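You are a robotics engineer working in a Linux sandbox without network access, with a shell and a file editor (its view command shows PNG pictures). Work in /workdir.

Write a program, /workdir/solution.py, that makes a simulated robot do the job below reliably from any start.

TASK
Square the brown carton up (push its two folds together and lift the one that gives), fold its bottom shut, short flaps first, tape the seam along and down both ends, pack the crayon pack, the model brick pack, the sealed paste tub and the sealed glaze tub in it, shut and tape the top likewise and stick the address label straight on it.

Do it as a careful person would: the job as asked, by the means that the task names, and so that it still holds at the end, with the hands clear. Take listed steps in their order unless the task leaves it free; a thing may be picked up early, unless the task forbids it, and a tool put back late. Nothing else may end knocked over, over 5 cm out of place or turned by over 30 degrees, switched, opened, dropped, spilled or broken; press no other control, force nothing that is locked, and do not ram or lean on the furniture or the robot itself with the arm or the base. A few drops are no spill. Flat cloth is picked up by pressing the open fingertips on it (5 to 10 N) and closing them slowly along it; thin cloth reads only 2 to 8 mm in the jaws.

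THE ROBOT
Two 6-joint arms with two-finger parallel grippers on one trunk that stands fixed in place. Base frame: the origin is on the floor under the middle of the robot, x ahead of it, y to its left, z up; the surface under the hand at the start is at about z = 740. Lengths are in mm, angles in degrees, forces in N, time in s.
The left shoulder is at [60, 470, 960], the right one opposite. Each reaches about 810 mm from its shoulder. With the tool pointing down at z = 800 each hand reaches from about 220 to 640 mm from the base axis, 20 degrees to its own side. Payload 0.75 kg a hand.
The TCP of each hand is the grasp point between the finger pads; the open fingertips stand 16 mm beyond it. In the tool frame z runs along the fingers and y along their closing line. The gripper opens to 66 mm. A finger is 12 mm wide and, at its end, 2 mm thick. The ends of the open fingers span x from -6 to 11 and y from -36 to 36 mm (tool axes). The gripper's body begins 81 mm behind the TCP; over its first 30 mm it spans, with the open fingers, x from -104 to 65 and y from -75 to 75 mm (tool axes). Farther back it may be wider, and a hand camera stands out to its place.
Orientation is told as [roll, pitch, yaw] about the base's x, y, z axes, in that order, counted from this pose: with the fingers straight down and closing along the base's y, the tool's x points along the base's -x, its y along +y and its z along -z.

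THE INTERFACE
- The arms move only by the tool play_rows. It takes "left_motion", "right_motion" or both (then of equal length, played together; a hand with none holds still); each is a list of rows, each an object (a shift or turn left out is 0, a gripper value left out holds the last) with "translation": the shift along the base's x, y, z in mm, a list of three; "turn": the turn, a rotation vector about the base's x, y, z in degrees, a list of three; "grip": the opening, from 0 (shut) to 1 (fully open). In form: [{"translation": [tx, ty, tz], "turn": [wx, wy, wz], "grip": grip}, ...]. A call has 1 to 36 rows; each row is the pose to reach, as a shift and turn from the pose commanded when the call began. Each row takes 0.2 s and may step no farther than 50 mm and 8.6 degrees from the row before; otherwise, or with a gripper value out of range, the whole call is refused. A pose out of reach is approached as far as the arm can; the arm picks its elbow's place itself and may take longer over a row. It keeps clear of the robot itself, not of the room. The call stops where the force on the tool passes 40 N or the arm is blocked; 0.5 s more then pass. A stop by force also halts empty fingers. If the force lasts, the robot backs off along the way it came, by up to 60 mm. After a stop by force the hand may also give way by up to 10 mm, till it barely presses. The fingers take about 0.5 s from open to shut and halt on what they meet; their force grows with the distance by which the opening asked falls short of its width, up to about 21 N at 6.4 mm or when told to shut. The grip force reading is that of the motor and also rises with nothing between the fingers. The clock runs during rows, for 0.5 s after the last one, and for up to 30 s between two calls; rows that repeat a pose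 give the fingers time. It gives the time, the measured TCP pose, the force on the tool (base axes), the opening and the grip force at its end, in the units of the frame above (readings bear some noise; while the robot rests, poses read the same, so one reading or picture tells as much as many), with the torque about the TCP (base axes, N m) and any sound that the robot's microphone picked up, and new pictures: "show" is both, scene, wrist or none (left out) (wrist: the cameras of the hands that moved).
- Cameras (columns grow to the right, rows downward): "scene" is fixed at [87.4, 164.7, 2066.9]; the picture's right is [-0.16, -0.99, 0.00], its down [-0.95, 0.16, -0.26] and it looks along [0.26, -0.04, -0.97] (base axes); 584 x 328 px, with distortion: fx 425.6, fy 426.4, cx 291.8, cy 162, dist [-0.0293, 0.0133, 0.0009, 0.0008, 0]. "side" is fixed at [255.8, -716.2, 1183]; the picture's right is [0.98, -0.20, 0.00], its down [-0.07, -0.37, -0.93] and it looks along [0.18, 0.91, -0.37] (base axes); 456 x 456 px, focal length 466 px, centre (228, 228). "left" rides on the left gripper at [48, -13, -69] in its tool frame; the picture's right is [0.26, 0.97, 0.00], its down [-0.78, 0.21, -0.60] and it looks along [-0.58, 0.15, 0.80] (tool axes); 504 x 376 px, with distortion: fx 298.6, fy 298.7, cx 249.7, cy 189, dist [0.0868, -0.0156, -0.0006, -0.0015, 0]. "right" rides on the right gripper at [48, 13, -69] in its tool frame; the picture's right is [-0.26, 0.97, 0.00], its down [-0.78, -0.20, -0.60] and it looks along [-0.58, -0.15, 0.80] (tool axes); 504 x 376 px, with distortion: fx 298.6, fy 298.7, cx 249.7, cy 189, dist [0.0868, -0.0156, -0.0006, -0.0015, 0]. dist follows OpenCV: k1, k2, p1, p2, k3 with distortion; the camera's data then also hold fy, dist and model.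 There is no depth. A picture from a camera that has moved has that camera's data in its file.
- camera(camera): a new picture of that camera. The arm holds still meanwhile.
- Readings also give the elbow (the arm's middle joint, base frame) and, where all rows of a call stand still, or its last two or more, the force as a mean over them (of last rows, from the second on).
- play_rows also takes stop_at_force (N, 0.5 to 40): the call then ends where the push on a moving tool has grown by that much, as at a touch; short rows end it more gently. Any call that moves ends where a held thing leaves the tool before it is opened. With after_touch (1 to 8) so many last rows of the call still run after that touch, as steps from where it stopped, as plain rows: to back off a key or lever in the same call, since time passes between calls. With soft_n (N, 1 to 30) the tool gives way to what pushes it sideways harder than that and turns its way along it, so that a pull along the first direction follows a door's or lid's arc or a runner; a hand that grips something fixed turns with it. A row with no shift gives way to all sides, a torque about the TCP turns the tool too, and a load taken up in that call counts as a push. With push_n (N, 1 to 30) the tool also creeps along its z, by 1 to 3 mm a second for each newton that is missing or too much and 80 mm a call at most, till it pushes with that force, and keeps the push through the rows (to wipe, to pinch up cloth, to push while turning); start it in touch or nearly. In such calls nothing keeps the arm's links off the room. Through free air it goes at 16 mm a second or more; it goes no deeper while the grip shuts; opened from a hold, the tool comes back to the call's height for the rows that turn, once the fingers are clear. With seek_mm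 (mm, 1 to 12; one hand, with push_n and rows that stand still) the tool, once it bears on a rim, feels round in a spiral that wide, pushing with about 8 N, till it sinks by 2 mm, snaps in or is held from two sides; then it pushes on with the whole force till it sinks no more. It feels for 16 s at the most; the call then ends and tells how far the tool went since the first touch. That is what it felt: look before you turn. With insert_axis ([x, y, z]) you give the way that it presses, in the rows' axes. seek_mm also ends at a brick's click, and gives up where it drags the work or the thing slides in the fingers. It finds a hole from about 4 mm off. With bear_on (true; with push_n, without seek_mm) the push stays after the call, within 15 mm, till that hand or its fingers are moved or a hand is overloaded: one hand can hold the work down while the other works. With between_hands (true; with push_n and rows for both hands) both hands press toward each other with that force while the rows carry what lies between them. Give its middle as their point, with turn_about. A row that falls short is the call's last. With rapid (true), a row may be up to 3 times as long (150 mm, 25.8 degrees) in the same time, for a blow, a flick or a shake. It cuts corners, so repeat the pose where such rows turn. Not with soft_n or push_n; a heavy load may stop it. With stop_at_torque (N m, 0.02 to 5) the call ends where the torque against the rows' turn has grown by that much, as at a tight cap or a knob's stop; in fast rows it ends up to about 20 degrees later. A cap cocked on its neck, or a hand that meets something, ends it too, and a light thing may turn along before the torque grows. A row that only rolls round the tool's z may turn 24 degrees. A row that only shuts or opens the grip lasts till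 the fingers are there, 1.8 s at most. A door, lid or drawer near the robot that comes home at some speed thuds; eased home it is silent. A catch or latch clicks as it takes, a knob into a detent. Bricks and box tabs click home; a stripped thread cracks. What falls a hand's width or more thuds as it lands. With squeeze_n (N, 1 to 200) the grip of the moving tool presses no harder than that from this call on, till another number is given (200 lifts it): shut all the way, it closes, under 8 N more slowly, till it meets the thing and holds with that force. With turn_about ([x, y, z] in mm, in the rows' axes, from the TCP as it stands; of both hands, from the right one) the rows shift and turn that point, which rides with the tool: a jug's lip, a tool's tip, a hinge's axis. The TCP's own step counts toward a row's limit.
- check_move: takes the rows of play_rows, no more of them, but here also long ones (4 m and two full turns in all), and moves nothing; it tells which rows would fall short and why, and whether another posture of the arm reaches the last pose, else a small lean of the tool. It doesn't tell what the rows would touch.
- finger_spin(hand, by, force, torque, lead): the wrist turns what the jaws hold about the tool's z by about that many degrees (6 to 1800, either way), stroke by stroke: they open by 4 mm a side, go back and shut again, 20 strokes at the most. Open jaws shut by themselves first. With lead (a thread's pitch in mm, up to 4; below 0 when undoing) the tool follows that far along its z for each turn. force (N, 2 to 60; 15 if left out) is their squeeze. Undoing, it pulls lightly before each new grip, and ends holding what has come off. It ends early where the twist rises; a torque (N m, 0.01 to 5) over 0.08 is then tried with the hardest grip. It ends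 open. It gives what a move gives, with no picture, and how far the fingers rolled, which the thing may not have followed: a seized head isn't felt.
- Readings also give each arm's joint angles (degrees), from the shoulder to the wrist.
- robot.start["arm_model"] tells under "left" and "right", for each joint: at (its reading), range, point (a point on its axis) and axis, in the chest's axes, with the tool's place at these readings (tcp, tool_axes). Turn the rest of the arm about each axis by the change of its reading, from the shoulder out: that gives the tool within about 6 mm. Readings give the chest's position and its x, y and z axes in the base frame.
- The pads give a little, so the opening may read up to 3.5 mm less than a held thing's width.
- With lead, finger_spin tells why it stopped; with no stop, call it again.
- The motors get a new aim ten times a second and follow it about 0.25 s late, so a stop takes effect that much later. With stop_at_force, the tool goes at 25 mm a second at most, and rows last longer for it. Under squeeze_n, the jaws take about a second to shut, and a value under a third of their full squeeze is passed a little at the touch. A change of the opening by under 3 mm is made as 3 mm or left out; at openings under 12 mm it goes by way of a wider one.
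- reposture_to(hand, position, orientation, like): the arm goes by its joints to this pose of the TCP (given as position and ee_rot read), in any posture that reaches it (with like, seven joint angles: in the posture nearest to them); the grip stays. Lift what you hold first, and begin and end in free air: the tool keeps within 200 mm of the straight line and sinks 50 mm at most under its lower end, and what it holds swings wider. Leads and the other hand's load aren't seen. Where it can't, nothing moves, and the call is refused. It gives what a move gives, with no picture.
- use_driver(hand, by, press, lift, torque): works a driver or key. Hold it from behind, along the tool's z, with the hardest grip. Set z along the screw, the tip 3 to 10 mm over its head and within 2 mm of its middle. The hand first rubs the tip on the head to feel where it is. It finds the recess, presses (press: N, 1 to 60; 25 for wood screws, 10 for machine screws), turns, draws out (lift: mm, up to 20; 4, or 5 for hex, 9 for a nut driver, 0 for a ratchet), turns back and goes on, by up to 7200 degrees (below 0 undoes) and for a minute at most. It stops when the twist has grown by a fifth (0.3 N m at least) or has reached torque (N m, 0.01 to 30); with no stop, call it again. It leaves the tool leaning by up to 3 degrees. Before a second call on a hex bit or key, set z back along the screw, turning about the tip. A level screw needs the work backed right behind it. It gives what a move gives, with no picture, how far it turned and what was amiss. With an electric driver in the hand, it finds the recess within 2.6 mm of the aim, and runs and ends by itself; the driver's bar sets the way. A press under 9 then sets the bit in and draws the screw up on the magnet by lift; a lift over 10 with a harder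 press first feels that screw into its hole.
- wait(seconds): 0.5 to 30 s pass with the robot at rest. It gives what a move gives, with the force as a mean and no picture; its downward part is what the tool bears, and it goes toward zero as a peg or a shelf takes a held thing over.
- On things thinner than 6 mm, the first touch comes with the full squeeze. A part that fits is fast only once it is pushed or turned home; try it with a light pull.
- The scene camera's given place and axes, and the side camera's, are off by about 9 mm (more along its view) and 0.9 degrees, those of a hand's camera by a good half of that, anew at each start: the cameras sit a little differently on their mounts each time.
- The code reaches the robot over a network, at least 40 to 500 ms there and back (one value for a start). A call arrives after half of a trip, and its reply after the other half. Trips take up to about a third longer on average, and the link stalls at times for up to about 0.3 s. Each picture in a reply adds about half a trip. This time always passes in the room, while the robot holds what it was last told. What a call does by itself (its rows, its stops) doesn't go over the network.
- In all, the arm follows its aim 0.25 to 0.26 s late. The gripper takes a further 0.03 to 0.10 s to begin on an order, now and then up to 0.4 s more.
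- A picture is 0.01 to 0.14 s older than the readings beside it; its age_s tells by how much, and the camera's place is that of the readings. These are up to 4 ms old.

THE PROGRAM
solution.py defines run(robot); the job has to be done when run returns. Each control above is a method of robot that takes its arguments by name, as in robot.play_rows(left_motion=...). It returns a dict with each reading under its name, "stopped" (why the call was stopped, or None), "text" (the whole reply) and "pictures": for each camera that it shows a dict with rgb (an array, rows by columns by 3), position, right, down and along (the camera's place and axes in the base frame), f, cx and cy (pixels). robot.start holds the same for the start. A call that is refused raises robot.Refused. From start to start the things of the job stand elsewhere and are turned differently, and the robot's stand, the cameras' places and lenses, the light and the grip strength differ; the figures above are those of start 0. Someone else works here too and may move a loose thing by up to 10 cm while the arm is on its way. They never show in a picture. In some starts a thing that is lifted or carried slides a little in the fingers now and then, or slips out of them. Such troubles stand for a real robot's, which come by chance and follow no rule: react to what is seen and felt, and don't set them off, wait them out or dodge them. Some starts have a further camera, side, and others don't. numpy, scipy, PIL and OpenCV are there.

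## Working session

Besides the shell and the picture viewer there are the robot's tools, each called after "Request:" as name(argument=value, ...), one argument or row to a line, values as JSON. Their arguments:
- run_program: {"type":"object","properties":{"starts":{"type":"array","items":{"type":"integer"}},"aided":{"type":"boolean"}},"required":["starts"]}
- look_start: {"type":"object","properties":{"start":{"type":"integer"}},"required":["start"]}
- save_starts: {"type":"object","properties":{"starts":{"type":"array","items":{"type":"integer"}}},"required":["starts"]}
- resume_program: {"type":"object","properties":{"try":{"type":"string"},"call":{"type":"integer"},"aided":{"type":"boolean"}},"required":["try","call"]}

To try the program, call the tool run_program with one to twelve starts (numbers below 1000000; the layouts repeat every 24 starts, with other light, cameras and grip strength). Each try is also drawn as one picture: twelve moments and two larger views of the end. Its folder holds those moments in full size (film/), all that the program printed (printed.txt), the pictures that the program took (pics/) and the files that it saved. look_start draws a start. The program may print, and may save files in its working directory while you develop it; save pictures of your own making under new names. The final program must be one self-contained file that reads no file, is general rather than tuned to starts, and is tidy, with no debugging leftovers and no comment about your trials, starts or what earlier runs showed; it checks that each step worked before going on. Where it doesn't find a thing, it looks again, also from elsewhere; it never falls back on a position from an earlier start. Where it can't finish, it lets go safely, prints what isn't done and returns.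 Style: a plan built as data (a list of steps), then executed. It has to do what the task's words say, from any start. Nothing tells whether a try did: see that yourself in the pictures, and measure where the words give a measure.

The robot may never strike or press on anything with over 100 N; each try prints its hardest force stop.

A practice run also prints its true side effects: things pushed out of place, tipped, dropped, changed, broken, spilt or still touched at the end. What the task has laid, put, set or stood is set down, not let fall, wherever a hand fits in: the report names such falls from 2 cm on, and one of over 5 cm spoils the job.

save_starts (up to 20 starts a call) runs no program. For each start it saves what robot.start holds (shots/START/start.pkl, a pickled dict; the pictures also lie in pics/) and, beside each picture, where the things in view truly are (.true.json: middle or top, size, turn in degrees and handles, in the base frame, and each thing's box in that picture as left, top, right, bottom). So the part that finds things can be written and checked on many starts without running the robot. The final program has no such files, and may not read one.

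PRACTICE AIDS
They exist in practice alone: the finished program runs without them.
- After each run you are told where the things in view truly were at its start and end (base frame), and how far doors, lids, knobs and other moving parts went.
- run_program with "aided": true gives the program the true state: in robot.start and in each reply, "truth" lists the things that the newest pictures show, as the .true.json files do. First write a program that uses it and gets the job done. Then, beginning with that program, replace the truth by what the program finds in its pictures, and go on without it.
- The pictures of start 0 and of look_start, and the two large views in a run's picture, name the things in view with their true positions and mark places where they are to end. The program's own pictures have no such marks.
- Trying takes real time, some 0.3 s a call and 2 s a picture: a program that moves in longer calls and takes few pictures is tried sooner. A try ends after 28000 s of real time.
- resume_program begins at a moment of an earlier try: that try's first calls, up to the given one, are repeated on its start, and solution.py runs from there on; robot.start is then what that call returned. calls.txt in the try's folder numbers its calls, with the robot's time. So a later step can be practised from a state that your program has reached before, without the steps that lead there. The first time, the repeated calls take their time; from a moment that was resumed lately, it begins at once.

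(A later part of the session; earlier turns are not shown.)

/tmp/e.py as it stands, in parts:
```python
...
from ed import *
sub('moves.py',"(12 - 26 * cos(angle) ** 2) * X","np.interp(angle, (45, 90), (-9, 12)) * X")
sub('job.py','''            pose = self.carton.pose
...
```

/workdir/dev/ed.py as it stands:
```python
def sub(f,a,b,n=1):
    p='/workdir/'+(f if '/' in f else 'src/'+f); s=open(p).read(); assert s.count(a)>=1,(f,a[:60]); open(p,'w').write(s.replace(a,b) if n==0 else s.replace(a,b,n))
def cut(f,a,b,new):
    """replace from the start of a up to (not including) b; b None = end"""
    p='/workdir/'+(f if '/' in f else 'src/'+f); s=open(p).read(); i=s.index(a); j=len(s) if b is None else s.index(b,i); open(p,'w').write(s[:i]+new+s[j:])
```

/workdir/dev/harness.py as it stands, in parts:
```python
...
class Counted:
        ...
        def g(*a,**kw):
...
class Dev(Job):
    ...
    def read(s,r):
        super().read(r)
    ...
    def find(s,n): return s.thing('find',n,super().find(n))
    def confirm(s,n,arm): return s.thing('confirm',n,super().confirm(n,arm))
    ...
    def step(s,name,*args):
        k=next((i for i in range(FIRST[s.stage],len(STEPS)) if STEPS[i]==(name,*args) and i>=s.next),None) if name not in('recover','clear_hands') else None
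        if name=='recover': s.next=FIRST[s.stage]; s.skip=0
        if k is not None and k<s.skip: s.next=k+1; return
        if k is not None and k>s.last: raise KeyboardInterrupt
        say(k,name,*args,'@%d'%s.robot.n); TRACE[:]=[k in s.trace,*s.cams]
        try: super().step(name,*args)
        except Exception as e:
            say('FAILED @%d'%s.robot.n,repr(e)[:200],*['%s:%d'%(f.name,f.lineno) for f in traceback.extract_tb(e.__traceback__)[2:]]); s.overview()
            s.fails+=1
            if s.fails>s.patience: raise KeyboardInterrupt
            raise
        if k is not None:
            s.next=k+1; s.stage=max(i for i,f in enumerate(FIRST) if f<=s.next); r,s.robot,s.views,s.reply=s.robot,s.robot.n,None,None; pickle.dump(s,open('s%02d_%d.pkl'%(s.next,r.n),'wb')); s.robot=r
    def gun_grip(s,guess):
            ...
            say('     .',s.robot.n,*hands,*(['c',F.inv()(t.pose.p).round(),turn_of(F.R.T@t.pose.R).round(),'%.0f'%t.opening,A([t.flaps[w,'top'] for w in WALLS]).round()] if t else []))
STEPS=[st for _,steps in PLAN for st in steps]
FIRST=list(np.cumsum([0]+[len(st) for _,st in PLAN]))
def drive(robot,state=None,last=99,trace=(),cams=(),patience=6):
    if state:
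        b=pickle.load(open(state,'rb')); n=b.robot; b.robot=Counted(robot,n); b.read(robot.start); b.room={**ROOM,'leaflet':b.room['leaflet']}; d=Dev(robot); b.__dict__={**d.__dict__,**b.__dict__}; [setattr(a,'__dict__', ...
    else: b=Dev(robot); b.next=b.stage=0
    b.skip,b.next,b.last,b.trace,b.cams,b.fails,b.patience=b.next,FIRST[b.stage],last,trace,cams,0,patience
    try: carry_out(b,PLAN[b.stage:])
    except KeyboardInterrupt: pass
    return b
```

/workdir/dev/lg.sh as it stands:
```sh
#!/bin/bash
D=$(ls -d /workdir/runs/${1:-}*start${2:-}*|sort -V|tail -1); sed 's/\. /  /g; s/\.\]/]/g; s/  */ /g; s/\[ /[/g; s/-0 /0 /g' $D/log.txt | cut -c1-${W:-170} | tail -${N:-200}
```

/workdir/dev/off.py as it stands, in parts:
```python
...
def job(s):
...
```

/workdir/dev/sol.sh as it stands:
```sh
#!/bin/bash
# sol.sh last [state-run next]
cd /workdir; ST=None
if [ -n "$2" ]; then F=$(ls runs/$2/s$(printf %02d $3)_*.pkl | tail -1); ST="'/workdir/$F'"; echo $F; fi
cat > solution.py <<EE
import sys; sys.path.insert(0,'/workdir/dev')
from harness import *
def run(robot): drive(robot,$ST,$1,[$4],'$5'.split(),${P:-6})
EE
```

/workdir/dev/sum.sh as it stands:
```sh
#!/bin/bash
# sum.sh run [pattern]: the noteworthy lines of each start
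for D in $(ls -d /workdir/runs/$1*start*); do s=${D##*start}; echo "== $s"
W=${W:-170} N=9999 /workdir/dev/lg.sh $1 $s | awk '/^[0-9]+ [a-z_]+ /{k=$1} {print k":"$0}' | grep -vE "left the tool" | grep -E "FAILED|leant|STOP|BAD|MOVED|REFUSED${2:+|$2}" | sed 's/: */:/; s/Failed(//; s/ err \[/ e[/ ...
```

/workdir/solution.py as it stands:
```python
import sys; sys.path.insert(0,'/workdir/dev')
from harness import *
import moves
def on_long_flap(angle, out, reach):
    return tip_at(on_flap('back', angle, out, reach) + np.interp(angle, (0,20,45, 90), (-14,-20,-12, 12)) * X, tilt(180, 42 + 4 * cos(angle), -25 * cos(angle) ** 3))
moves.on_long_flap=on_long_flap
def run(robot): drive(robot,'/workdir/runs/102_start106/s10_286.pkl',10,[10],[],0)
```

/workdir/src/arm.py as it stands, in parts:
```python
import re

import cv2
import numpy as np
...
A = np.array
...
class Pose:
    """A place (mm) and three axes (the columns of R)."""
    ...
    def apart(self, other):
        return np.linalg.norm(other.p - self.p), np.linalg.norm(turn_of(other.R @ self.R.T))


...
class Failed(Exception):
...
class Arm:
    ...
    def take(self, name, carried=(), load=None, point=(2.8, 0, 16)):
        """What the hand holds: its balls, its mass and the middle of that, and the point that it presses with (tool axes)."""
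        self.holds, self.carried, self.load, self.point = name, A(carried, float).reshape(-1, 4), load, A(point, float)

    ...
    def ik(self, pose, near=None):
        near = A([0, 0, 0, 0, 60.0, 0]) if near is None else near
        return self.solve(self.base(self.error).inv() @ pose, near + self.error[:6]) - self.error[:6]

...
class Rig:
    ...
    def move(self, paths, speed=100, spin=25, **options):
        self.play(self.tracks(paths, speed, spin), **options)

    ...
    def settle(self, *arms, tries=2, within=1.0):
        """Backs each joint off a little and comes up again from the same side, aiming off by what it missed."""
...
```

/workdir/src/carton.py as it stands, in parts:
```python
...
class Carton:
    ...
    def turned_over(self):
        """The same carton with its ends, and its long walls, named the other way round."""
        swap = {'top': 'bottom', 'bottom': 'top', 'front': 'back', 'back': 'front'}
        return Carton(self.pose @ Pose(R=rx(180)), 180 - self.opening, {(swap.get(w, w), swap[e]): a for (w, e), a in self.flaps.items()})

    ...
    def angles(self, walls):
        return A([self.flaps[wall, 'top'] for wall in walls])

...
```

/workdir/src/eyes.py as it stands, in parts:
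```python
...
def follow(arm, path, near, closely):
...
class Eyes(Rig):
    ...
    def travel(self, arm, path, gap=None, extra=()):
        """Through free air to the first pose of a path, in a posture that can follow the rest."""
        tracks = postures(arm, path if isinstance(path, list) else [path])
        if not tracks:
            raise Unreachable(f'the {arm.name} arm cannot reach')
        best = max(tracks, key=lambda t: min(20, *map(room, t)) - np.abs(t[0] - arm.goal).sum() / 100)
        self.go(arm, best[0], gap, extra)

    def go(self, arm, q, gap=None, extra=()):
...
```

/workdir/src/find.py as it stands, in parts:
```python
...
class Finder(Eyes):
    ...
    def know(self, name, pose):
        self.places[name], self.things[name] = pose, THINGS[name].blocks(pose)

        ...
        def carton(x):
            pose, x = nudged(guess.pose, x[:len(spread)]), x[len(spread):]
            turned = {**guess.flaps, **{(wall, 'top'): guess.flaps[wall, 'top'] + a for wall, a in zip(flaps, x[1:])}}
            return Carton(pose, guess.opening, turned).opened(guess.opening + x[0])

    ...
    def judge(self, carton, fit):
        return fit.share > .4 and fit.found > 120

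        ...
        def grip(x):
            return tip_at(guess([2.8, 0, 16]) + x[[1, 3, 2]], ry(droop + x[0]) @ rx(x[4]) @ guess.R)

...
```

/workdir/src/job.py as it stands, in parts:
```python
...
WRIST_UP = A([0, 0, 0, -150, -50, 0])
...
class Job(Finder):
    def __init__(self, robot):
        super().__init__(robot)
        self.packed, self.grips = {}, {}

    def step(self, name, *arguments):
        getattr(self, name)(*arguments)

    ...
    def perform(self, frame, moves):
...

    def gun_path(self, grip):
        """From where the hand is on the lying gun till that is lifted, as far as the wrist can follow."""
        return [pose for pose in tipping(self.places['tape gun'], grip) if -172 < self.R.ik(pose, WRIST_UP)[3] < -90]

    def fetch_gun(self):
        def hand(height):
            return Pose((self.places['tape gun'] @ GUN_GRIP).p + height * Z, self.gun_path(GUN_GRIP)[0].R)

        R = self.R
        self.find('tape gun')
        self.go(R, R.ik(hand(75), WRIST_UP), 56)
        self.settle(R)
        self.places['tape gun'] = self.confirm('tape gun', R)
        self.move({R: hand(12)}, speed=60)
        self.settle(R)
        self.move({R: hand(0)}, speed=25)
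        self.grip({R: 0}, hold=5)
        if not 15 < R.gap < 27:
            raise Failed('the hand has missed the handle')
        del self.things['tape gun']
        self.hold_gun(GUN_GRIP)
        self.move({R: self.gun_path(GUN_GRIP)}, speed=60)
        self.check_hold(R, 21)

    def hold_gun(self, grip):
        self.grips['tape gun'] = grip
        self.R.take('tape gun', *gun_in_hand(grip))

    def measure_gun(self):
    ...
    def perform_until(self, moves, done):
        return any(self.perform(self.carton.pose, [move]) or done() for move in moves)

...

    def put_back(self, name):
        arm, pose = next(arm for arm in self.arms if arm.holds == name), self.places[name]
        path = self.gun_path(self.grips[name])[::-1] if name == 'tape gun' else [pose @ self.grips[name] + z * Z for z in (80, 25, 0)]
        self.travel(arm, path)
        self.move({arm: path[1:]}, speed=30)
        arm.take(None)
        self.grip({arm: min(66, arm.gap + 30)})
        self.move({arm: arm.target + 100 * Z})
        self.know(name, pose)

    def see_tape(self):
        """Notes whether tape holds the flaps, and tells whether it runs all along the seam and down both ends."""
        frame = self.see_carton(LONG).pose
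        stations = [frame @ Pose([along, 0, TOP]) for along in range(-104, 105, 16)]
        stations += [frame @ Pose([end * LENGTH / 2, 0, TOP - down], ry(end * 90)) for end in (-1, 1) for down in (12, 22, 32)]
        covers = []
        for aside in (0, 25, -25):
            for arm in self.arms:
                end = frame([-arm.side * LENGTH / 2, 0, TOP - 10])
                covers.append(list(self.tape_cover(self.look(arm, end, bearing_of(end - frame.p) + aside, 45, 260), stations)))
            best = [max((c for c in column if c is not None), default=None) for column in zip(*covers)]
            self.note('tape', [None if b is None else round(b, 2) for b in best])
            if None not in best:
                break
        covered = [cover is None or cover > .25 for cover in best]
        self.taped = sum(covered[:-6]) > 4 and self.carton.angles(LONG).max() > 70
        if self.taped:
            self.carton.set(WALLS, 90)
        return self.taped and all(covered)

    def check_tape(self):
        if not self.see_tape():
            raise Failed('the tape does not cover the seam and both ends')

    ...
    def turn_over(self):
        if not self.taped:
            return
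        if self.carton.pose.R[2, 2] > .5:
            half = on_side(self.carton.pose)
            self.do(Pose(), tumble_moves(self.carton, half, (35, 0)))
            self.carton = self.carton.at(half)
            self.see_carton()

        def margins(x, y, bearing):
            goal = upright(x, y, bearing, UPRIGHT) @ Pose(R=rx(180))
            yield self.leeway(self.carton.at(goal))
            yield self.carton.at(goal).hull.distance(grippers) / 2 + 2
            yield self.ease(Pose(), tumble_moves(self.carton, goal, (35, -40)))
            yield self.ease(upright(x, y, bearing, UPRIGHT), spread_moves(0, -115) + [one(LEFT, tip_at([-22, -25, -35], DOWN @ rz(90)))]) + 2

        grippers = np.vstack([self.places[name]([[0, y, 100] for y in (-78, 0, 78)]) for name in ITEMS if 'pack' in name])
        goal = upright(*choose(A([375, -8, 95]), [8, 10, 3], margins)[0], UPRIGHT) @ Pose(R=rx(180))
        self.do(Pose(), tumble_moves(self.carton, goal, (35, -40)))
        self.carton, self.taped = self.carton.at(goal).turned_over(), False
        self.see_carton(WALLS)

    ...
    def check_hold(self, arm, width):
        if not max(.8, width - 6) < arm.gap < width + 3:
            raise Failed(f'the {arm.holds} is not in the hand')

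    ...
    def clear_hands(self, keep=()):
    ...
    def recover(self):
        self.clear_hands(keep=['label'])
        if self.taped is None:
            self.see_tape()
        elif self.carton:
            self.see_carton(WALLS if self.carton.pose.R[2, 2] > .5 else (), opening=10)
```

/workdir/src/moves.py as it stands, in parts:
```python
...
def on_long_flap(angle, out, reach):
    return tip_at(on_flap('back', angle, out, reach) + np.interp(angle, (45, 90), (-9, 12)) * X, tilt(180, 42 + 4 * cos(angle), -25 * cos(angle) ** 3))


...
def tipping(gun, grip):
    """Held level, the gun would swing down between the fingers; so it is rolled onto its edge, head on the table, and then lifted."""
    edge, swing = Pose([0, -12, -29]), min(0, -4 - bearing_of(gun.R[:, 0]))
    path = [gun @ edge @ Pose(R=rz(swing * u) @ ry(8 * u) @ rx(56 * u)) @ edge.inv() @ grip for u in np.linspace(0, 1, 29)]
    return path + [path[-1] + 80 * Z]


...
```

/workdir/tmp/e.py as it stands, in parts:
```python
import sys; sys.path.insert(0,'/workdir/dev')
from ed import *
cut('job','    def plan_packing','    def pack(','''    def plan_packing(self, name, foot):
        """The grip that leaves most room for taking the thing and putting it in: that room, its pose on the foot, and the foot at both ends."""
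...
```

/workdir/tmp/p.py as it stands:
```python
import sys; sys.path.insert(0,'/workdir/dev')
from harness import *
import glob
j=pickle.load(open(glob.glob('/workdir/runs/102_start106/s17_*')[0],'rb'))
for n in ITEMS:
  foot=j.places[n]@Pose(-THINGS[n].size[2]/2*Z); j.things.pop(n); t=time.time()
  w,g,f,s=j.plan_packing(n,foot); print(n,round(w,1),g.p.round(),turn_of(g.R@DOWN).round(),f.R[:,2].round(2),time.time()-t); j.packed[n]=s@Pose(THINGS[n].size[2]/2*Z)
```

```bash
cd /workdir; sed -i "s/cut('job',/cut('job.py',/" tmp/e.py; python3 tmp/e.py; python3 - <<'EE'
import sys; sys.path.insert(0,'/workdir/dev')
from ed import *
sub('moves.py',"np.interp(angle, (45, 90), (-9, 12))","np.interp(angle, (0, 20, 45, 90), (-13, -18, -12, 12))")
EE
python3 tmp/p.py; cat dev/dry.py; cat dev/dryall.sh; cat dev/off.py
```

```text
crayon pack 4.8 [17.  0. 25.] [0. 9. 0.] [0.  0.3 1. ] 0.7194786071777344
model brick pack 6.8 [ 0.  0. 37.] [  0. -24.   0.] [0. 0. 1.] 0.39107251167297363
paste tub 11.7 [ 2.  0. 42.] [ 0. -9.  0.] [0. 0. 1.] 0.5293114185333252
glaze tub 10.3 [ 0.  0. 42.] [  0. -24.   0.] [0. 0. 1.] 0.5666627883911133
"""dry run on a layout: a perfect robot, no pictures"""
import sys; sys.path.insert(0,'/workdir/dev')
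from off import *
import off,plan,traceback
class Rb:
    class Refused(Exception): pass
    def wait(s,**k): pass
class Dry(Job):
    def play(s,tracks,grips=None,hold=0,forces=None,**k):
        for a,t in tracks.items():
            a.goal=a.q=t[-1]
            if forces and a in forces: a.force=forces[a]
            if grips and a in grips: a.gap=max(grips[a],s.width) if grips[a]==0 else grips[a]
        for a,t in tracks.items():
            sp=Space(a,s.obstacles(),balls(s.other(a),s.other(a).goal,s.other(a).gap)); d=sp.distances(t[-1],False); 
            if d.min()<s.worst[0]: s.worst=(d.min(),a.name[0]+str([f.lineno for f in traceback.extract_stack() if f.filename.endswith('job.py')][0]),(['tilt']*(a.holds=='tape gun')+list(ROOM)+[n for n,b in s.things.items() for _ in b]+['arm'])[d.argmin()])
        s.calls+=1; s.sounds=''
    def sync(s,a,q,f=None): a.goal=a.q=q
    def pause(s,t): pass
    def view(s,a): pass
    def overview(s): pass
    def calibrate(s): pass
    def note(s,*a): pass
    def tape_cover(s,v,st): return [1]*len(st)
    def survey(s): s.push_leaflet_back()
    def find(s,n):
        P=s.places[n]; s.look(s.nearer(P.p),P(THINGS[n].middle),rise=50,distance=280); s.width={'tape gun':19,'label':0}.get(n,THINGS[n].size[1]-2); return P
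    def confirm(s,n,a): return s.places[n]
    def see_carton(s,*a,**k): s.carton_views(0); s.width=0; return s.carton
    def fit_carton(s,v,g,*a):
        class F: found=g.opening; shown=0; share=1
        return g,F
    def see_in_carton(s,n): s.look(s.L,s.carton.pose.p,rise=88,distance=300); return Pose([*SPOTS[n][1:3],FLOOR+THINGS[n].size[2]/2],rz(SPOTS[n][3]))
    def check_hold(s,*a): pass
    def check_label(s): pass
    def label_slip(s,v):
        class F: share=1
        return Pose(),F
    def gun_grip(s,g):
        class F: share=1
        return g,F
off.Job=Dry
if __name__=='__main__':
  import job as J,traceback
  ch=J.choose
  def choose(*a,**k):
    r=ch(*a,**k); notes.append('%s %.0f'%(r[0].round(),r[1])); return r
  J.choose=choose
  for s in map(int,sys.argv[1:]):
    b=off.job(s); b.robot=Rb(); b.calls=0; b.width=0; t0=time.time(); notes=[]
    if any(n not in b.places for n in THINGS): print(s,'incomplete'); continue
    for name,*args in [st for _,steps in plan.PLAN for st in steps]:
        b.worst=(99,); 
        try: getattr(b,name)(*args)
        except Exception as e: notes.append('FAILED %s %r %s'%(name,e,['%s:%d'%(f.name,f.lineno) for f in traceback.extract_tb(e.__traceback__)[1:]])); break
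        if b.worst[0]<4 and not(b.worst[2]=='table' and name in('pack','put_gun_back')): notes.append('%s:%.0f %s %s'%(name,b.worst[0],b.worst[1],b.worst[2]))
    print(s,'%.0fs %d'%(time.time()-t0,b.calls),' | '.join(dict.fromkeys(notes)),flush=True)
#!/bin/bash
cd /workdir; L=(${@:-$(seq 0 23)}); H=$(( (${#L[@]}+1)/2 ))
OMP_NUM_THREADS=1 python3 dev/dry.py ${L[@]:0:$H} > tmp/dry_a.txt 2>&1 & OMP_NUM_THREADS=1 python3 dev/dry.py ${L[@]:$H} > tmp/dry_b.txt 2>&1; wait
cat tmp/dry_a.txt tmp/dry_b.txt | sed 's/\. /  /g; s/\.\]/]/g; s/  */ /g; s/\[ /[/g; s/ | put_back:-[0-9] r[0-9]* table//; s/ | stand_long_flaps:-3 l[0-9]* arm//; s/^\([0-9]*\) [0-9]*s [0-9]*/\1/' | cut -c1-330
"""offline job on a layout"""
import sys; sys.path.insert(0,'/workdir/dev')
from viz import *
from job import *
LAY=pickle.load(open('/workdir/tmp/layouts.pkl','rb'))
FIX={1:(467,-354,0),5:(504,-345,12),8:(421,-406,5),16:(460,-303,10),17:(457,-385,0),18:(502,-379,5),20:(570,-390,0),23:(457,-385,0),19:(532,-407,-10)}
def job(s):
    class F: start=pickle.load(open(f'/workdir/shots/{s}/start.pkl','rb'))
    b=Job(F); l=LAY[s]; b.things={}
    for n,P in l['things'].items(): b.know(n,P)
    if s in FIX: x,y,a=FIX[s]; b.know('tape gun',Pose([x,y,769],rz(a))@Pose([105.5,-60.5,0]))
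    if l['board']['centre'][0]: b.things['tray']=[Block(Pose(l['board']['centre'],rz(l['board']['yaw'])),[200,170,8])]
    b.carton=l['carton']
    for a in b.arms: a.goal=a.q=a.ik(tip_at([290,-430*a.side,1030],tilt(0,10)))
    return b
```

```bash
cd /workdir; cat > src/plan.py <<'EE'
from job import *

# ---------------------------------------------------------------- the plan

# A stage is tried again from its first step, unless the job's named attribute tells that it is done after all.
Stage = namedtuple('Stage', 'what steps unless needed', defaults=('', True))


def shut_and_tape(end):
    return [Stage(f'fold the short {end} flaps', [('stand_long_flaps',), ('bring_to_work',), ('stand_long_flaps',), ('fold_short_flaps',)]),
            Stage(f'shut and tape the {end}', [('bring_to_work',), ('fold_long_flaps',), ('fetch_gun',), ('tape',), ('put_back', 'tape gun'),
                                               ('check_tape',)], unless='sealed'),
            Stage('leave the tape gun in its place', [('tidy_gun',)], needed=False)]


PLAN = [Stage('get ready', [('calibrate',), ('survey',)]),
        Stage('square the carton up', [('line_up',), ('open_up',), ('square_up',)]),
        *shut_and_tape('bottom'),
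        Stage('turn the carton over', [('turn_over',), ('spread_long_flaps',)]),
        *[Stage(f'pack the {name}', [('pack', name)]) for name in ITEMS],
        *shut_and_tape('top'),
        Stage('stick the label on', [('peel_label',), ('stick_label',)]),
        Stage('get the label straight', [('check_label',)], needed=False),
        Stage('clear the hands', [('park',)])]
TRIES = 4


def attempt(job, steps):
    """Works through some steps, and tells whether all of them succeeded."""
    for name, *arguments in steps:
        try:
            job.step(name, *arguments)
        except (Failed, job.robot.Refused) as trouble:
            print(f'{name}: {trouble}')
            return False
    return True


def achieve(job, stage):
    return attempt(job, stage.steps) or any(
        attempt(job, [('recover',)]) and (getattr(job, stage.unless, False) or attempt(job, stage.steps)) for _ in range(TRIES))


def carry_out(job, plan):
    undone = []
    for stage in plan:
        if any(earlier.needed for earlier in undone):
            undone.append(stage)
        elif not achieve(job, stage):
            undone.append(stage)
            any(attempt(job, [('clear_hands',)]) for _ in range(TRIES))
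    print('Not done: ' + '; '.join(stage.what for stage in undone) if undone else 'The carton is packed, taped and labelled.')


def run(robot):
    carry_out(Job(robot), PLAN)
EE
python3 - <<'EE'
import sys; sys.path.insert(0,'/workdir/dev')
from ed import *
sub('arm.py',"import re\n","import re\nfrom collections import namedtuple\n")
sub('job.py',"        self.packed, self.grips = {}, {}\n","        self.packed, self.grips = {}, {}\n        self.sealed, self.gun_home = False, None\n")
sub('job.py','''    def gun_path(self, grip):
        """From where the hand is on the lying gun till that is lifted, as far as the wrist can follow."""
        return [pose for pose in tipping(self.places['tape gun'], grip) if''','''    def gun_path(self, gun, grip):
        """From where the hand is on the lying gun till that is lifted, as far as the wrist can follow."""
        return [pose for pose in tipping(gun, grip) if''')
cut('job.py','    def fetch_gun','    def hold_gun','''    def fetch_gun(self):
        R = self.R
        path = self.gun_path(self.find('tape gun'), GUN_GRIP)

        def hand(height):
            return Pose((self.places['tape gun'] @ GUN_GRIP).p + height * Z, path[0].R)

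        self.go(R, R.ik(hand(75), WRIST_UP), 56)
        self.settle(R)
        self.places['tape gun'] = self.confirm('tape gun', R)
        path = self.gun_path(self.places['tape gun'], GUN_GRIP)
        self.move({R: hand(12)}, speed=60)
        self.settle(R)
        self.move({R: hand(0)}, speed=25)
        self.grip({R: 0}, hold=5)
        if not 15 < R.gap < 27:
            raise Failed('the hand has missed the handle')
        self.gun_home = self.gun_home or self.places['tape gun']
        del self.things['tape gun']
        self.hold_gun(GUN_GRIP)
        self.move({R: path}, speed=60)
        self.check_hold(R, 21)

''')
cut('job.py','    def put_back','    def see_tape','''    def put_back(self, name):
        arm, pose = next(arm for arm in self.arms if arm.holds == name), self.gun_home if name == 'tape gun' else self.places[name]
        path = self.gun_path(pose, self.grips[name])[::-1] if name == 'tape gun' else [pose @ self.grips[name] + z * Z for z in (80, 25, 0)]
        self.travel(arm, path)
        self.move({arm: path[1:]}, speed=30)
        if arm.gap < 1 and name != 'label':
            raise Failed(f'the {name} has left the hand')
        arm.take(None)
        self.grip({arm: min(66, arm.gap + 30)})
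        self.move({arm: arm.target + 100 * Z})
        self.know(name, pose)

    def tidy_gun(self):
        """Brings a gun that has been dropped back to its place."""
        if any(A(self.places['tape gun'].apart(self.gun_home)) > [20, 12]):
            self.fetch_gun()
            self.put_back('tape gun')
        self.gun_home = None

''')
sub('job.py','''        """Notes whether tape holds the flaps, and tells whether it runs all along the seam and down both ends."""''','''        """Notes whether tape holds the flaps, and whether it seals them: all along the seam and down both ends."""''')
sub('job.py','''        return self.taped and all(covered)

    def check_tape(self):
        if not self.see_tape():
''','''        self.sealed = self.taped and all(covered)

    def check_tape(self):
        self.see_tape()
        if not self.sealed:
''')
sub('job.py',"self.carton, self.taped = self.carton.at(goal).turned_over(), False","self.carton, self.taped, self.sealed = self.carton.at(goal).turned_over(), False, False")
sub('job.py','''        self.clear_hands(keep=['label'])
''','''        self.clear_hands(keep=['label'])
        if self.gun_home and 'tape gun' not in self.things:
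            self.find('tape gun')
''')
sub('find.py',"return fit.share > .4 and fit.found > 120","return fit.share > (.4 if self.taped is False else .27) and fit.found > 120")
sub('dev/harness.py',"STEPS=[st for _,steps in PLAN for st in steps]","STEPS=[st for g in PLAN for st in g.steps]")
sub('dev/harness.py',"[len(st) for _,st in PLAN]","[len(g.steps) for g in PLAN]")
sub('dev/dry.py',"[st for _,steps in plan.PLAN for st in steps]","[st for g in plan.PLAN for st in g.steps]")
sub('dev/harness.py',"        if name=='recover': s.next=FIRST[s.stage]; s.skip=0\n","        if name=='recover': s.next=FIRST[s.stage]; s.skip=0\n")
sub('dev/harness.py',"def drive(","""import plan as _plan
_ach=_plan.achieve
def achieve(job,stage):
    job.stage=next(i for i,g in enumerate(PLAN) if g is stage); job.next=FIRST[job.stage]; return _ach(job,stage)
_plan.achieve=achieve
def drive(""")
sub('dev/harness.py',"s.next=k+1; s.stage=max(i for i,f in enumerate(FIRST) if f<=s.next); r,s.robot,s.views,s.reply=s.robot,s.robot.n,None,None; pickle.dump(s,open('s%02d_%d.pkl'%(s.next,r.n),'wb')); s.robot=r",
"s.next=k+1; r,s.robot,s.views,s.reply=s.robot,s.robot.n,None,None; pickle.dump(s,open('s%02d_%d.pkl'%(s.next,r.n),'wb')); s.robot=r")
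sub('dev/harness.py',"    b.skip,b.next,","    b.stage=max(i for i,f in enumerate(FIRST) if f<=b.next)\n    b.skip,b.next,")
EE
python3 -c "
import sys; sys.path.insert(0,'/workdir/dev')
from harness import *
print(list(enumerate(s[0] for s in STEPS)))"; OMP_NUM_THREADS=1 timeout 500 dev/dryall.sh 10 16 4 7
```

```text
[(0, 'calibrate'), (1, 'survey'), (2, 'line_up'), (3, 'open_up'), (4, 'square_up'), (5, 'stand_long_flaps'), (6, 'bring_to_work'), (7, 'stand_long_flaps'), (8, 'fold_short_flaps'), (9, 'bring_to_work'), (10, 'fold_long_flaps'), (11, 'fetch_gun'), (12, 'tape'), (13, 'put_back'), (14, 'check_tape'), (15, 'tidy_gun'), (16, 'turn_over'), (17, 'spread_long_flaps'), (18, 'pack'), (19, 'pack'), (20, 'pack'), (21, 'pack'), (22, 'stand_long_flaps'), (23, 'bring_to_work'), (24, 'stand_long_flaps'), (25, 'fold_short_flaps'), (26, 'bring_to_work'), (27, 'fold_long_flaps'), (28, 'fetch_gun'), (29, 'tape'), (30, 'put_back'), (31, 'check_tape'), (32, 'tidy_gun'), (33, 'peel_label'), (34, 'stick_label'), (35, 'check_label'), (36, 'park')]
10 [492 -5 -2] 9 | [496 -1 -2] 9 | [420 -54] 10 | [415 -127 113] 8 | FAILED tape Failed('the roller has not got onto the top') ['tape:379']
16 [486 34 1] 9 | [487 32 -0] 9 | [420 -54] 10 | [411 -118 113] 7 | FAILED tape Failed('the roller has not got onto the top') ['tape:379']
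4 [489 -49 -1] 10 | [420 -54] 10 | [415 -127 113] 8 | FAILED tape Failed('the roller has not got onto the top') ['tape:379']
7 [486 4 1] 9 | [487 1 -0] 9 | [420 -54] 10 | [415 -127 113] 8 | FAILED tape Failed('the roller has not got onto the top') ['tape:379']
```

```bash
cd /workdir; python3 - <<'EE'
import sys; sys.path.insert(0,'/workdir/dev')
from ed import *
sub('job.py',"self.taped = sum(covered[:-6]) > 4 and self.carton.angles(LONG).max() > 70","self.taped = bool(sum(covered[:-6]) > 4 and self.carton.angles(LONG).max() > 70)")
sub('dev/dry.py',"    def check_hold(s,*a): pass\n","    def check_hold(s,*a): pass\n    def perform_until(s,m,d): s.perform(s.carton.pose,m[:2] if len(m)==7 else m); return len(m)==7\n")
sub('dev/dry.py',"s.width={'tape gun':19,","s.width={'tape gun':19.5,")
EE
cat > dev/build.py <<'EE'
"""joins the sources into the single-file program"""
import re,sys
HEAD='''"""Squares up, tapes, packs, shuts and labels a carton with two arms.

Lengths are in mm, angles in degrees and forces in N. The plan is the list PLAN at the end of the file.
"""
'''
out=[HEAD]
for n in 'arm carton sight things world moves eyes find job plan'.split():
    s=open(f'/workdir/src/{n}.py').read()
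    s=re.sub(r'^from \w+ import \*\n','',s,flags=re.M)
    s=re.sub(r'^ *self\.note\(.*\n','',s,flags=re.M)
    out.append(s.strip('\n')+'\n\n\n')
s=re.sub(r'\n{4,}','\n\n\n',''.join(out)).rstrip()+'\n'
compile(s,'solution.py','exec'); open(sys.argv[1] if len(sys.argv)>1 else '/workdir/solution.py','w').write(s); print(len(s.splitlines()),'lines')
EE
python3 dev/build.py tmp/built.py; python3 -m pyflakes tmp/built.py 2>&1 | head; OMP_NUM_THREADS=1 timeout 500 dev/dryall.sh 10 16
```

```text
2263 lines
python3.13: No module named pyflakes
10 [492 -5 -2] 9 | [496 -1 -2] 9 | [420 -54] 10 | [415 -127 113] 8 | put_back:-59 r395 tilt | [350 -6 95] 3 | turn_over:3 l455 paste tub | [418 -129 112] 6
16 [486 34 1] 9 | [487 32 -0] 9 | [420 -54] 10 | [411 -118 113] 7 | put_back:-59 r395 tilt | [371 -3 95] 2 | turn_over:0 r455 tape gun | [414 -126 111] 4
```

```bash
cd /workdir; P=4 dev/sol.sh 99; df -h /workdir | tail -1; du -sh runs
```

```text
/dev/vda        252G  4.8G   77G   6% /
3.2G	runs
```

Request:
run_program(
  starts=[217,218,219,221,222,224,225,226],
  aided=true,
)

```text
start 217: the program did not end by itself; ended at 179 s after 72 calls; force stops 0; side effects: none; picture: runs/107_start217/film.png
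truly, at the start (base frame, mm): crayon pack middle [316.0, 389.0, 758.0], turned -98.0 degrees; brown carton inside top [385.0, -38.0, 818.0], turned -85.0 degrees; model brick pack middle [393.0, 288.0, 765.0], turned -98.0 degrees; sealed paste tub middle [408.0, 397.0, 768.0], turned -98.0 degrees; sealed glaze tub middle [302.0, 282.0, 767.0], turned -98.0 degrees; address label middle [521.0, 242.0, 815.0], turned -82.0 degrees; order parts board middle [355.0, 343.0, 744.0], turned -98.0 degrees; label feeder middle [547.0, 246.0, 777.0], turned -82.0 degrees; brown carton left bottom flap middle [342.0, -6.0, 748.0], turned to 0.0 degrees (shut 90.0, open 0.0); brown carton front bottom flap middle [341.0, -42.0, 742.0], turned to 0.0 degrees (shut 90.0, open 0.0); brown carton left wall middle [426.0, 1.0, 748.0], turned to 2.0 degrees (shut 90.0, open 0.0); brown carton back bottom flap middle [353.0, -191.0, 751.0], turned to 0.0 degrees (shut 90.0, open 0.0); brown carton right bottom flap middle [360.0, -226.0, 744.0], turned to -0.0 degrees (shut 90.0, open 0.0); brown carton back wall middle [442.0, -184.0, 751.0], turned to 178.0 degrees (shut 90.0, open 0.0); brown carton left top flap middle [511.0, 8.0, 748.0], turned to 0.0 degrees (shut 90.0, open 0.0); brown carton front top flap middle [518.0, -27.0, 742.0], turned to 0.0 degrees (shut 90.0, open 0.0)
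truly, at the end (base frame, mm): crayon pack middle [316.0, 389.0, 758.0], turned -98.0 degrees; brown carton inside top [385.0, -38.0, 818.0], turned -85.0 degrees; model brick pack middle [393.0, 288.0, 765.0], turned -98.0 degrees; sealed paste tub middle [408.0, 397.0, 768.0], turned -98.0 degrees; sealed glaze tub middle [302.0, 282.0, 767.0], turned -98.0 degrees; address label middle [521.0, 242.0, 815.0], turned -82.0 degrees; red tape gun middle [421.0, -379.0, 769.0], turned 13.0 degrees; order parts board middle [355.0, 343.0, 744.0], turned -98.0 degrees; brown carton right bottom flap middle [360.0, -226.0, 744.0], turned to -0.0 degrees (shut 90.0, open 0.0); folded t-shirt middle [420.0, -663.0, 771.0], turned -89.0 degrees; brown carton back bottom flap middle [353.0, -191.0, 751.0], turned to 0.0 degrees (shut 90.0, open 0.0); folded t-shirt middle [429.0, -658.0, 750.0], turned -91.0 degrees; brown carton right wall middle [445.0, -219.0, 744.0], turned to 2.0 degrees (shut 90.0, open 0.0); brown carton back wall middle [442.0, -184.0, 751.0], turned to 178.0 degrees (shut 90.0, open 0.0); label feeder middle [547.0, 246.0, 777.0], turned -82.0 degrees
truly, parts that move: brown carton left bottom flap turns from 90 (shut) to 0 (open) degrees: 0 at the start, 0 to 0 on the way, 0 at the end; brown carton front bottom flap turns from 90 (shut) to 0 (open) degrees: 0 at the start, 0 to 0 on the way, 0 at the end; brown carton left wall turns from 90 (shut) to 0 (open) degrees: 2 at the start, 2 to 2 on the way, 2 at the end; brown carton back bottom flap turns from 90 (shut) to 0 (open) degrees: 0 at the start, 0 to 0 on the way, 0 at the end; brown carton right bottom flap turns from 90 (shut) to 0 (open) degrees: -0 at the start, -0 to -0 on the way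, -0 at the end; brown carton back wall turns from 90 (shut) to 0 (open) degrees: 178 at the start, 178 to 178 on the way, 178 at the end; brown carton left top flap turns from 90 (shut) to 0 (open) degrees: 0 at the start, 0 to 0 on the way, 0 at the end; brown carton front top flap turns from 90 (shut) to 0 (open) degrees: 0 at the start, 0 to 0 on the way, 0 at the end

start 218: the simulator could not run this start; take another

start 219: the simulator could not run this start; take another

start 221: the program ran to its end; ended at 2516 s after 1127 calls; force stops 0; side effects: none; picture: runs/107_start221/film.png
truly, at the start (base frame, mm): crayon pack middle [301.0, 293.0, 758.0], turned -91.0 degrees; brown carton inside top [303.0, -65.0, 818.0], turned -76.0 degrees; model brick pack middle [390.0, 202.0, 765.0], turned -91.0 degrees; sealed paste tub middle [391.0, 312.0, 768.0], turned -91.0 degrees; sealed glaze tub middle [299.0, 185.0, 767.0], turned -91.0 degrees; address label middle [498.0, 278.0, 815.0], turned -90.0 degrees; label feeder middle [524.0, 278.0, 777.0], turned -90.0 degrees; brown carton left wall middle [337.0, -20.0, 748.0], turned to 2.0 degrees (shut 90.0, open 0.0); brown carton left bottom flap middle [255.0, -41.0, 748.0], turned to 0.0 degrees (shut 90.0, open 0.0); brown carton front bottom flap middle [260.0, -76.0, 742.0], turned to 0.0 degrees (shut 90.0, open 0.0); brown carton left top flap middle [419.0, 1.0, 748.0], turned to 0.0 degrees (shut 90.0, open 0.0); brown carton front top flap middle [432.0, -32.0, 742.0], turned to 0.0 degrees (shut 90.0, open 0.0); order parts board middle [345.0, 252.0, 744.0], turned -91.0 degrees; brown carton back wall middle [383.0, -199.0, 751.0], turned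 to 178.0 degrees (shut 90.0, open 0.0); brown carton back bottom flap middle [297.0, -221.0, 751.0], turned to 0.0 degrees (shut 90.0, open 0.0); brown carton back top flap middle [469.0, -177.0, 751.0], turned to 0.0 degrees (shut 90.0, open 0.0)
truly, at the end (base frame, mm): brown carton middle [493.0, -90.0, 792.0], turned -68.0 degrees; crayon pack middle [398.0, -72.0, 757.0], turned 112.0 degrees; brown carton inside top [422.0, -119.0, 748.0], turned -68.0 degrees; model brick pack middle [462.0, -128.0, 763.0], turned 24.0 degrees; sealed paste tub middle [393.0, -156.0, 766.0], turned 126.0 degrees; sealed glaze tub middle [459.0, -76.0, 765.0], turned 112.0 degrees; address label middle [387.0, -136.0, 845.0], turned -158.0 degrees; brown carton right top flap middle [449.0, -190.0, 836.0], turned to 94.7 degrees (shut 90.0, open 0.0); red tape gun middle [477.0, -355.0, 769.0], turned 15.0 degrees; order parts board middle [345.0, 252.0, 744.0], turned -91.0 degrees; brown carton back top flap middle [388.0, -139.0, 843.0], turned to 90.0 degrees (shut 90.0, open 0.0); brown carton right wall middle [465.0, -225.0, 792.0], turned to 87.6 degrees (shut 90.0, open 0.0); brown carton back wall middle [353.0, -153.0, 792.0], turned to 92.4 degrees (shut 90.0, open 0.0); folded t-shirt middle [420.0, -663.0, 771.0], turned -89.0 degrees; label feeder middle [524.0, 278.0, 777.0], turned -91.0 degrees; folded t-shirt middle [428.0, -658.0, 750.0], turned -91.0 degrees
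truly, parts that move: brown carton left wall turns from 90 (shut) to 0 (open) degrees: 2 at the start, 2 to 135 on the way, 87.6 at the end; brown carton left bottom flap turns from 90 (shut) to 0 (open) degrees: 0 at the start, 0 to 151.5 on the way, 89.7 at the end; brown carton front bottom flap turns from 90 (shut) to 0 (open) degrees: 0 at the start, -2.1 to 90.4 on the way, 90 at the end; brown carton left top flap turns from 90 (shut) to 0 (open) degrees: 0 at the start, 0 to 155.5 on the way, 93.6 at the end; brown carton front top flap turns from 90 (shut) to 0 (open) degrees: 0 at the start, -113.8 to 90.5 on the way, 90.3 at the end; brown carton back wall turns from 90 (shut) to 0 (open) degrees: 178 at the start, 45 to 178 on the way, 92.4 at the end; brown carton back bottom flap turns from 90 (shut) to 0 (open) degrees: 0 at the start, -3.2 to 90.5 on the way, 90 at the end; brown carton back top flap turns from 90 (shut) to 0 (open) degrees: 0 at the start, -113 to 90.5 on the way, 90 at the end
The carton is packed, taped and labelled.

start 222: the program ran to its end; ended at 2596 s after 1100 calls; force stops 0; side effects: none; picture: runs/107_start222/film.png
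truly, at the start (base frame, mm): brown carton middle [474.0, -27.0, 742.0], turned -105.0 degrees; crayon pack middle [426.0, 197.0, 758.0], turned 91.0 degrees; brown carton inside top [431.0, -16.0, 818.0], turned -105.0 degrees; model brick pack middle [335.0, 286.0, 765.0], turned 91.0 degrees; sealed paste tub middle [336.0, 176.0, 768.0], turned 91.0 degrees; sealed glaze tub middle [425.0, 305.0, 767.0], turned 91.0 degrees; address label middle [570.0, 243.0, 815.0], turned -72.0 degrees; brown carton front bottom flap middle [389.0, -4.0, 742.0], turned to 0.0 degrees (shut 90.0, open 0.0); brown carton left bottom flap middle [402.0, 29.0, 748.0], turned to 0.0 degrees (shut 90.0, open 0.0); brown carton back bottom flap middle [349.0, -149.0, 751.0], turned to 0.0 degrees (shut 90.0, open 0.0); brown carton left wall middle [484.0, 7.0, 748.0], turned to 2.0 degrees (shut 90.0, open 0.0); brown carton right bottom flap middle [344.0, -184.0, 744.0], turned to -0.0 degrees (shut 90.0, open 0.0); brown carton back wall middle [435.0, -172.0, 751.0], turned to 178.0 degrees (shut 90.0, open 0.0); brown carton right wall middle [426.0, -206.0, 744.0], turned to 2.0 degrees (shut 90.0, open 0.0); brown carton left top flap middle [566.0, -16.0, 748.0], turned to 0.0 degrees (shut 90.0, open 0.0); brown carton front top flap middle [560.0, -50.0, 742.0], turned to 0.0 degrees (shut 90.0, open 0.0)
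truly, at the end (base frame, mm): brown carton middle [485.0, -97.0, 792.0], turned -68.0 degrees; crayon pack middle [389.0, -80.0, 757.0], turned -70.0 degrees; brown carton inside top [413.0, -125.0, 748.0], turned -68.0 degrees; model brick pack middle [455.0, -136.0, 763.0], turned 24.0 degrees; sealed paste tub middle [384.0, -163.0, 766.0], turned 67.0 degrees; sealed glaze tub middle [450.0, -85.0, 765.0], turned 141.0 degrees; address label middle [382.0, -142.0, 845.0], turned -158.0 degrees; red tape gun middle [454.0, -416.0, 769.0], turned 2.0 degrees; brown carton right top flap middle [440.0, -197.0, 835.0], turned to 96.8 degrees (shut 90.0, open 0.0); brown carton back top flap middle [380.0, -144.0, 843.0], turned to 90.1 degrees (shut 90.0, open 0.0); brown carton right wall middle [455.0, -232.0, 792.0], turned to 87.8 degrees (shut 90.0, open 0.0); order parts board middle [381.0, 236.0, 744.0], turned 91.0 degrees; brown carton back wall middle [344.0, -158.0, 792.0], turned to 92.2 degrees (shut 90.0, open 0.0); folded t-shirt middle [470.0, -663.0, 771.0], turned -89.0 degrees; brown carton right bottom flap middle [440.0, -197.0, 745.0], turned to 89.7 degrees (shut 90.0, open 0.0); brown carton front top flap middle [449.0, -111.0, 843.0], turned to 90.3 degrees (shut 90.0, open 0.0)
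truly, parts that move: brown carton front bottom flap turns from 90 (shut) to 0 (open) degrees: 0 at the start, -0.6 to 90.4 on the way, 90 at the end; brown carton left bottom flap turns from 90 (shut) to 0 (open) degrees: 0 at the start, 0 to 164.1 on the way, 89.7 at the end; brown carton back bottom flap turns from 90 (shut) to 0 (open) degrees: 0 at the start, -3.2 to 90.5 on the way, 90 at the end; brown carton left wall turns from 90 (shut) to 0 (open) degrees: 2 at the start, 2 to 135 on the way, 87.8 at the end; brown carton right bottom flap turns from 90 (shut) to 0 (open) degrees: -0 at the start, -0 to 162.2 on the way, 89.7 at the end; brown carton back wall turns from 90 (shut) to 0 (open) degrees: 178 at the start, 45 to 178 on the way, 92.2 at the end; brown carton right wall turns from 90 (shut) to 0 (open) degrees: 2 at the start, 2 to 135 on the way, 87.8 at the end; brown carton left top flap turns from 90 (shut) to 0 (open) degrees: 0 at the start, 0 to 156.1 on the way, 94.6 at the end
The carton is packed, taped and labelled.

start 224: the program ran to its end; ended at 2841 s after 1177 calls; force stops 0; side effects: none; picture: runs/107_start224/film.png
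truly, at the start (base frame, mm): brown carton middle [433.0, -27.0, 742.0], turned -65.0 degrees; crayon pack middle [298.0, 351.0, 758.0], turned -93.0 degrees; brown carton inside top [392.0, -46.0, 818.0], turned -65.0 degrees; model brick pack middle [384.0, 257.0, 765.0], turned -93.0 degrees; sealed paste tub middle [389.0, 367.0, 768.0], turned -93.0 degrees; sealed glaze tub middle [294.0, 243.0, 767.0], turned -93.0 degrees; address label middle [499.0, 319.0, 815.0], turned -101.0 degrees; order parts board middle [342.0, 309.0, 744.0], turned -93.0 degrees; label feeder middle [524.0, 314.0, 777.0], turned -101.0 degrees; brown carton left bottom flap middle [341.0, -31.0, 748.0], turned to 0.0 degrees (shut 90.0, open 0.0); brown carton front bottom flap middle [352.0, -64.0, 742.0], turned to 0.0 degrees (shut 90.0, open 0.0); brown carton left wall middle [418.0, 5.0, 748.0], turned to 2.0 degrees (shut 90.0, open 0.0); brown carton back bottom flap middle [415.0, -201.0, 751.0], turned to 0.0 degrees (shut 90.0, open 0.0); brown carton left top flap middle [496.0, 40.0, 748.0], turned to 0.0 degrees (shut 90.0, open 0.0); brown carton back wall middle [495.0, -164.0, 751.0], turned to 178.0 degrees (shut 90.0, open 0.0); brown carton right bottom flap middle [433.0, -231.0, 744.0], turned to -0.0 degrees (shut 90.0, open 0.0)
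truly, at the end (base frame, mm): brown carton middle [494.0, -98.0, 792.0], turned -69.0 degrees; crayon pack middle [397.0, -78.0, 757.0], turned 111.0 degrees; brown carton inside top [423.0, -126.0, 748.0], turned -69.0 degrees; model brick pack middle [461.0, -136.0, 763.0], turned -157.0 degrees; sealed paste tub middle [392.0, -164.0, 766.0], turned 123.0 degrees; sealed glaze tub middle [458.0, -85.0, 765.0], turned -43.0 degrees; address label middle [389.0, -142.0, 845.0], turned -158.0 degrees; red tape gun middle [386.0, -423.0, 769.0], turned -9.0 degrees; order parts board middle [342.0, 309.0, 744.0], turned -93.0 degrees; brown carton right top flap middle [450.0, -198.0, 837.0], turned to 93.2 degrees (shut 90.0, open 0.0); brown carton back top flap middle [389.0, -145.0, 843.0], turned to 90.0 degrees (shut 90.0, open 0.0); brown carton right wall middle [465.0, -233.0, 792.0], turned to 87.8 degrees (shut 90.0, open 0.0); label feeder middle [524.0, 314.0, 777.0], turned -101.0 degrees; brown carton back wall middle [353.0, -159.0, 792.0], turned to 92.2 degrees (shut 90.0, open 0.0); folded t-shirt middle [420.0, -663.0, 771.0], turned -89.0 degrees; folded t-shirt middle [428.0, -658.0, 750.0], turned -91.0 degrees
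truly, parts that move: brown carton left bottom flap turns from 90 (shut) to 0 (open) degrees: 0 at the start, 0 to 156.3 on the way, 89.7 at the end; brown carton front bottom flap turns from 90 (shut) to 0 (open) degrees: 0 at the start, -0.7 to 90.4 on the way, 90 at the end; brown carton left wall turns from 90 (shut) to 0 (open) degrees: 2 at the start, 2 to 135 on the way, 87.8 at the end; brown carton back bottom flap turns from 90 (shut) to 0 (open) degrees: 0 at the start, -2.8 to 90.6 on the way, 90 at the end; brown carton left top flap turns from 90 (shut) to 0 (open) degrees: 0 at the start, 0 to 160.8 on the way, 91.7 at the end; brown carton back wall turns from 90 (shut) to 0 (open) degrees: 178 at the start, 45 to 178 on the way, 92.2 at the end; brown carton right bottom flap turns from 90 (shut) to 0 (open) degrees: -0 at the start, -0 to 162.1 on the way, 89.7 at the end; brown carton right wall turns from 90 (shut) to 0 (open) degrees: 2 at the start, 2 to 135 on the way, 87.8 at the end
fold_long_flaps: the carton has moved out of good reach
The carton is packed, taped and labelled.

start 225: the program ran to its end; ended at 3723 s after 1523 calls; force stops 1, the hardest at 40 N; side effects: none; picture: runs/107_start225/film.png
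truly, at the start (base frame, mm): brown carton middle [505.0, -17.0, 742.0], turned -86.0 degrees; crayon pack middle [482.0, 194.0, 758.0], turned 102.0 degrees; brown carton inside top [460.0, -20.0, 818.0], turned -86.0 degrees; model brick pack middle [374.0, 262.0, 765.0], turned 102.0 degrees; sealed paste tub middle [398.0, 155.0, 768.0], turned 102.0 degrees; sealed glaze tub middle [458.0, 299.0, 767.0], turned 102.0 degrees; address label middle [599.0, 303.0, 815.0], turned -73.0 degrees; brown carton front bottom flap middle [416.0, -23.0, 742.0], turned to 0.0 degrees (shut 90.0, open 0.0); brown carton left bottom flap middle [417.0, 12.0, 748.0], turned to 0.0 degrees (shut 90.0, open 0.0); brown carton back bottom flap middle [427.0, -173.0, 751.0], turned to 0.0 degrees (shut 90.0, open 0.0); order parts board middle [429.0, 223.0, 744.0], turned 102.0 degrees; brown carton right bottom flap middle [433.0, -207.0, 744.0], turned to -0.0 degrees (shut 90.0, open 0.0); brown carton left wall middle [502.0, 18.0, 748.0], turned to 2.0 degrees (shut 90.0, open 0.0); brown carton back wall middle [515.0, -166.0, 751.0], turned to 178.0 degrees (shut 90.0, open 0.0); label feeder middle [624.0, 311.0, 777.0], turned -73.0 degrees; brown carton left top flap middle [587.0, 24.0, 748.0], turned to 0.0 degrees (shut 90.0, open 0.0)
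truly, at the end (base frame, mm): brown carton middle [489.0, -93.0, 792.0], turned -68.0 degrees; crayon pack middle [395.0, -75.0, 757.0], turned -68.0 degrees; brown carton inside top [418.0, -122.0, 748.0], turned -68.0 degrees; model brick pack middle [460.0, -130.0, 763.0], turned 24.0 degrees; sealed paste tub middle [388.0, -155.0, 765.0], turned 105.0 degrees; sealed glaze tub middle [451.0, -83.0, 765.0], turned 156.0 degrees; address label middle [599.0, 303.0, 815.0], turned -73.0 degrees; brown carton left top flap middle [392.0, -55.0, 835.0], turned to 96.8 degrees (shut 90.0, open 0.0); brown carton right top flap middle [445.0, -193.0, 838.0], turned to 92.1 degrees (shut 90.0, open 0.0); brown carton left wall middle [376.0, -21.0, 792.0], turned to 87.9 degrees (shut 90.0, open 0.0); brown carton right wall middle [460.0, -228.0, 792.0], turned to 87.9 degrees (shut 90.0, open 0.0); red tape gun middle [558.0, -329.0, 769.0], turned 2.0 degrees; brown carton front top flap middle [453.0, -108.0, 843.0], turned to 90.5 degrees (shut 90.0, open 0.0); brown carton back top flap middle [384.0, -141.0, 843.0], turned to 90.1 degrees (shut 90.0, open 0.0); brown carton left bottom flap middle [392.0, -56.0, 745.0], turned to 89.7 degrees (shut 90.0, open 0.0); order parts board middle [429.0, 223.0, 744.0], turned 102.0 degrees
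truly, parts that move: brown carton front bottom flap turns from 90 (shut) to 0 (open) degrees: 0 at the start, -0.6 to 90.5 on the way, 90 at the end; brown carton left bottom flap turns from 90 (shut) to 0 (open) degrees: 0 at the start, -0.1 to 154.8 on the way, 89.7 at the end; brown carton back bottom flap turns from 90 (shut) to 0 (open) degrees: 0 at the start, -3.9 to 90.6 on the way, 90 at the end; brown carton right bottom flap turns from 90 (shut) to 0 (open) degrees: -0 at the start, -0 to 164.9 on the way, 89.7 at the end; brown carton left wall turns from 90 (shut) to 0 (open) degrees: 2 at the start, 2 to 135 on the way, 87.9 at the end; brown carton back wall turns from 90 (shut) to 0 (open) degrees: 178 at the start, 45 to 178 on the way, 92.1 at the end; brown carton left top flap turns from 90 (shut) to 0 (open) degrees: 0 at the start, 0 to 160.9 on the way, 96.8 at the end; brown carton front top flap turns from 90 (shut) to 0 (open) degrees: 0 at the start, -115.2 to 90.5 on the way, 90.5 at the end
open_up: stopped in row 5 (right hand): the force on the tool passed its limit at 40 N (the readings are from after the stop); the commanded pose is now the measured one
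check_tape: the tape does not cover the seam and both ends
check_tape: the tape does not cover the seam and both ends
check_tape: the tape does not cover the seam and both ends

start 226: the simulator could not run this start; take another
```

```bash
cd /workdir; dev/sum.sh 107
```

```text
== 217
== 218
== 219
== 221
== 222
== 224
10:FAILED @348 'the carton has moved out of good reach') fold_long_flaps:319
== 225
3:STOP 150 stopped in row 5 (right hand): the force on the tool passed its limit at 40 N (the readings are from after the stop); the commanded pose is now the me
3:FAILED @152 Stopped('stopped in row 5 (right hand): the force on the tool passed its limit at 40 N (the readings are from after the stop); the commanded pose is now the m
31:FAILED @1067 'the tape does not cover the seam and both ends') check_tape:433
31:FAILED @1220 'the tape does not cover the seam and both ends') check_tape:433
31:FAILED @1370 'the tape does not cover the seam and both ends') check_tape:433
31:FAILED @1522 'the tape does not cover the seam and both ends') check_tape:433
== 226
```

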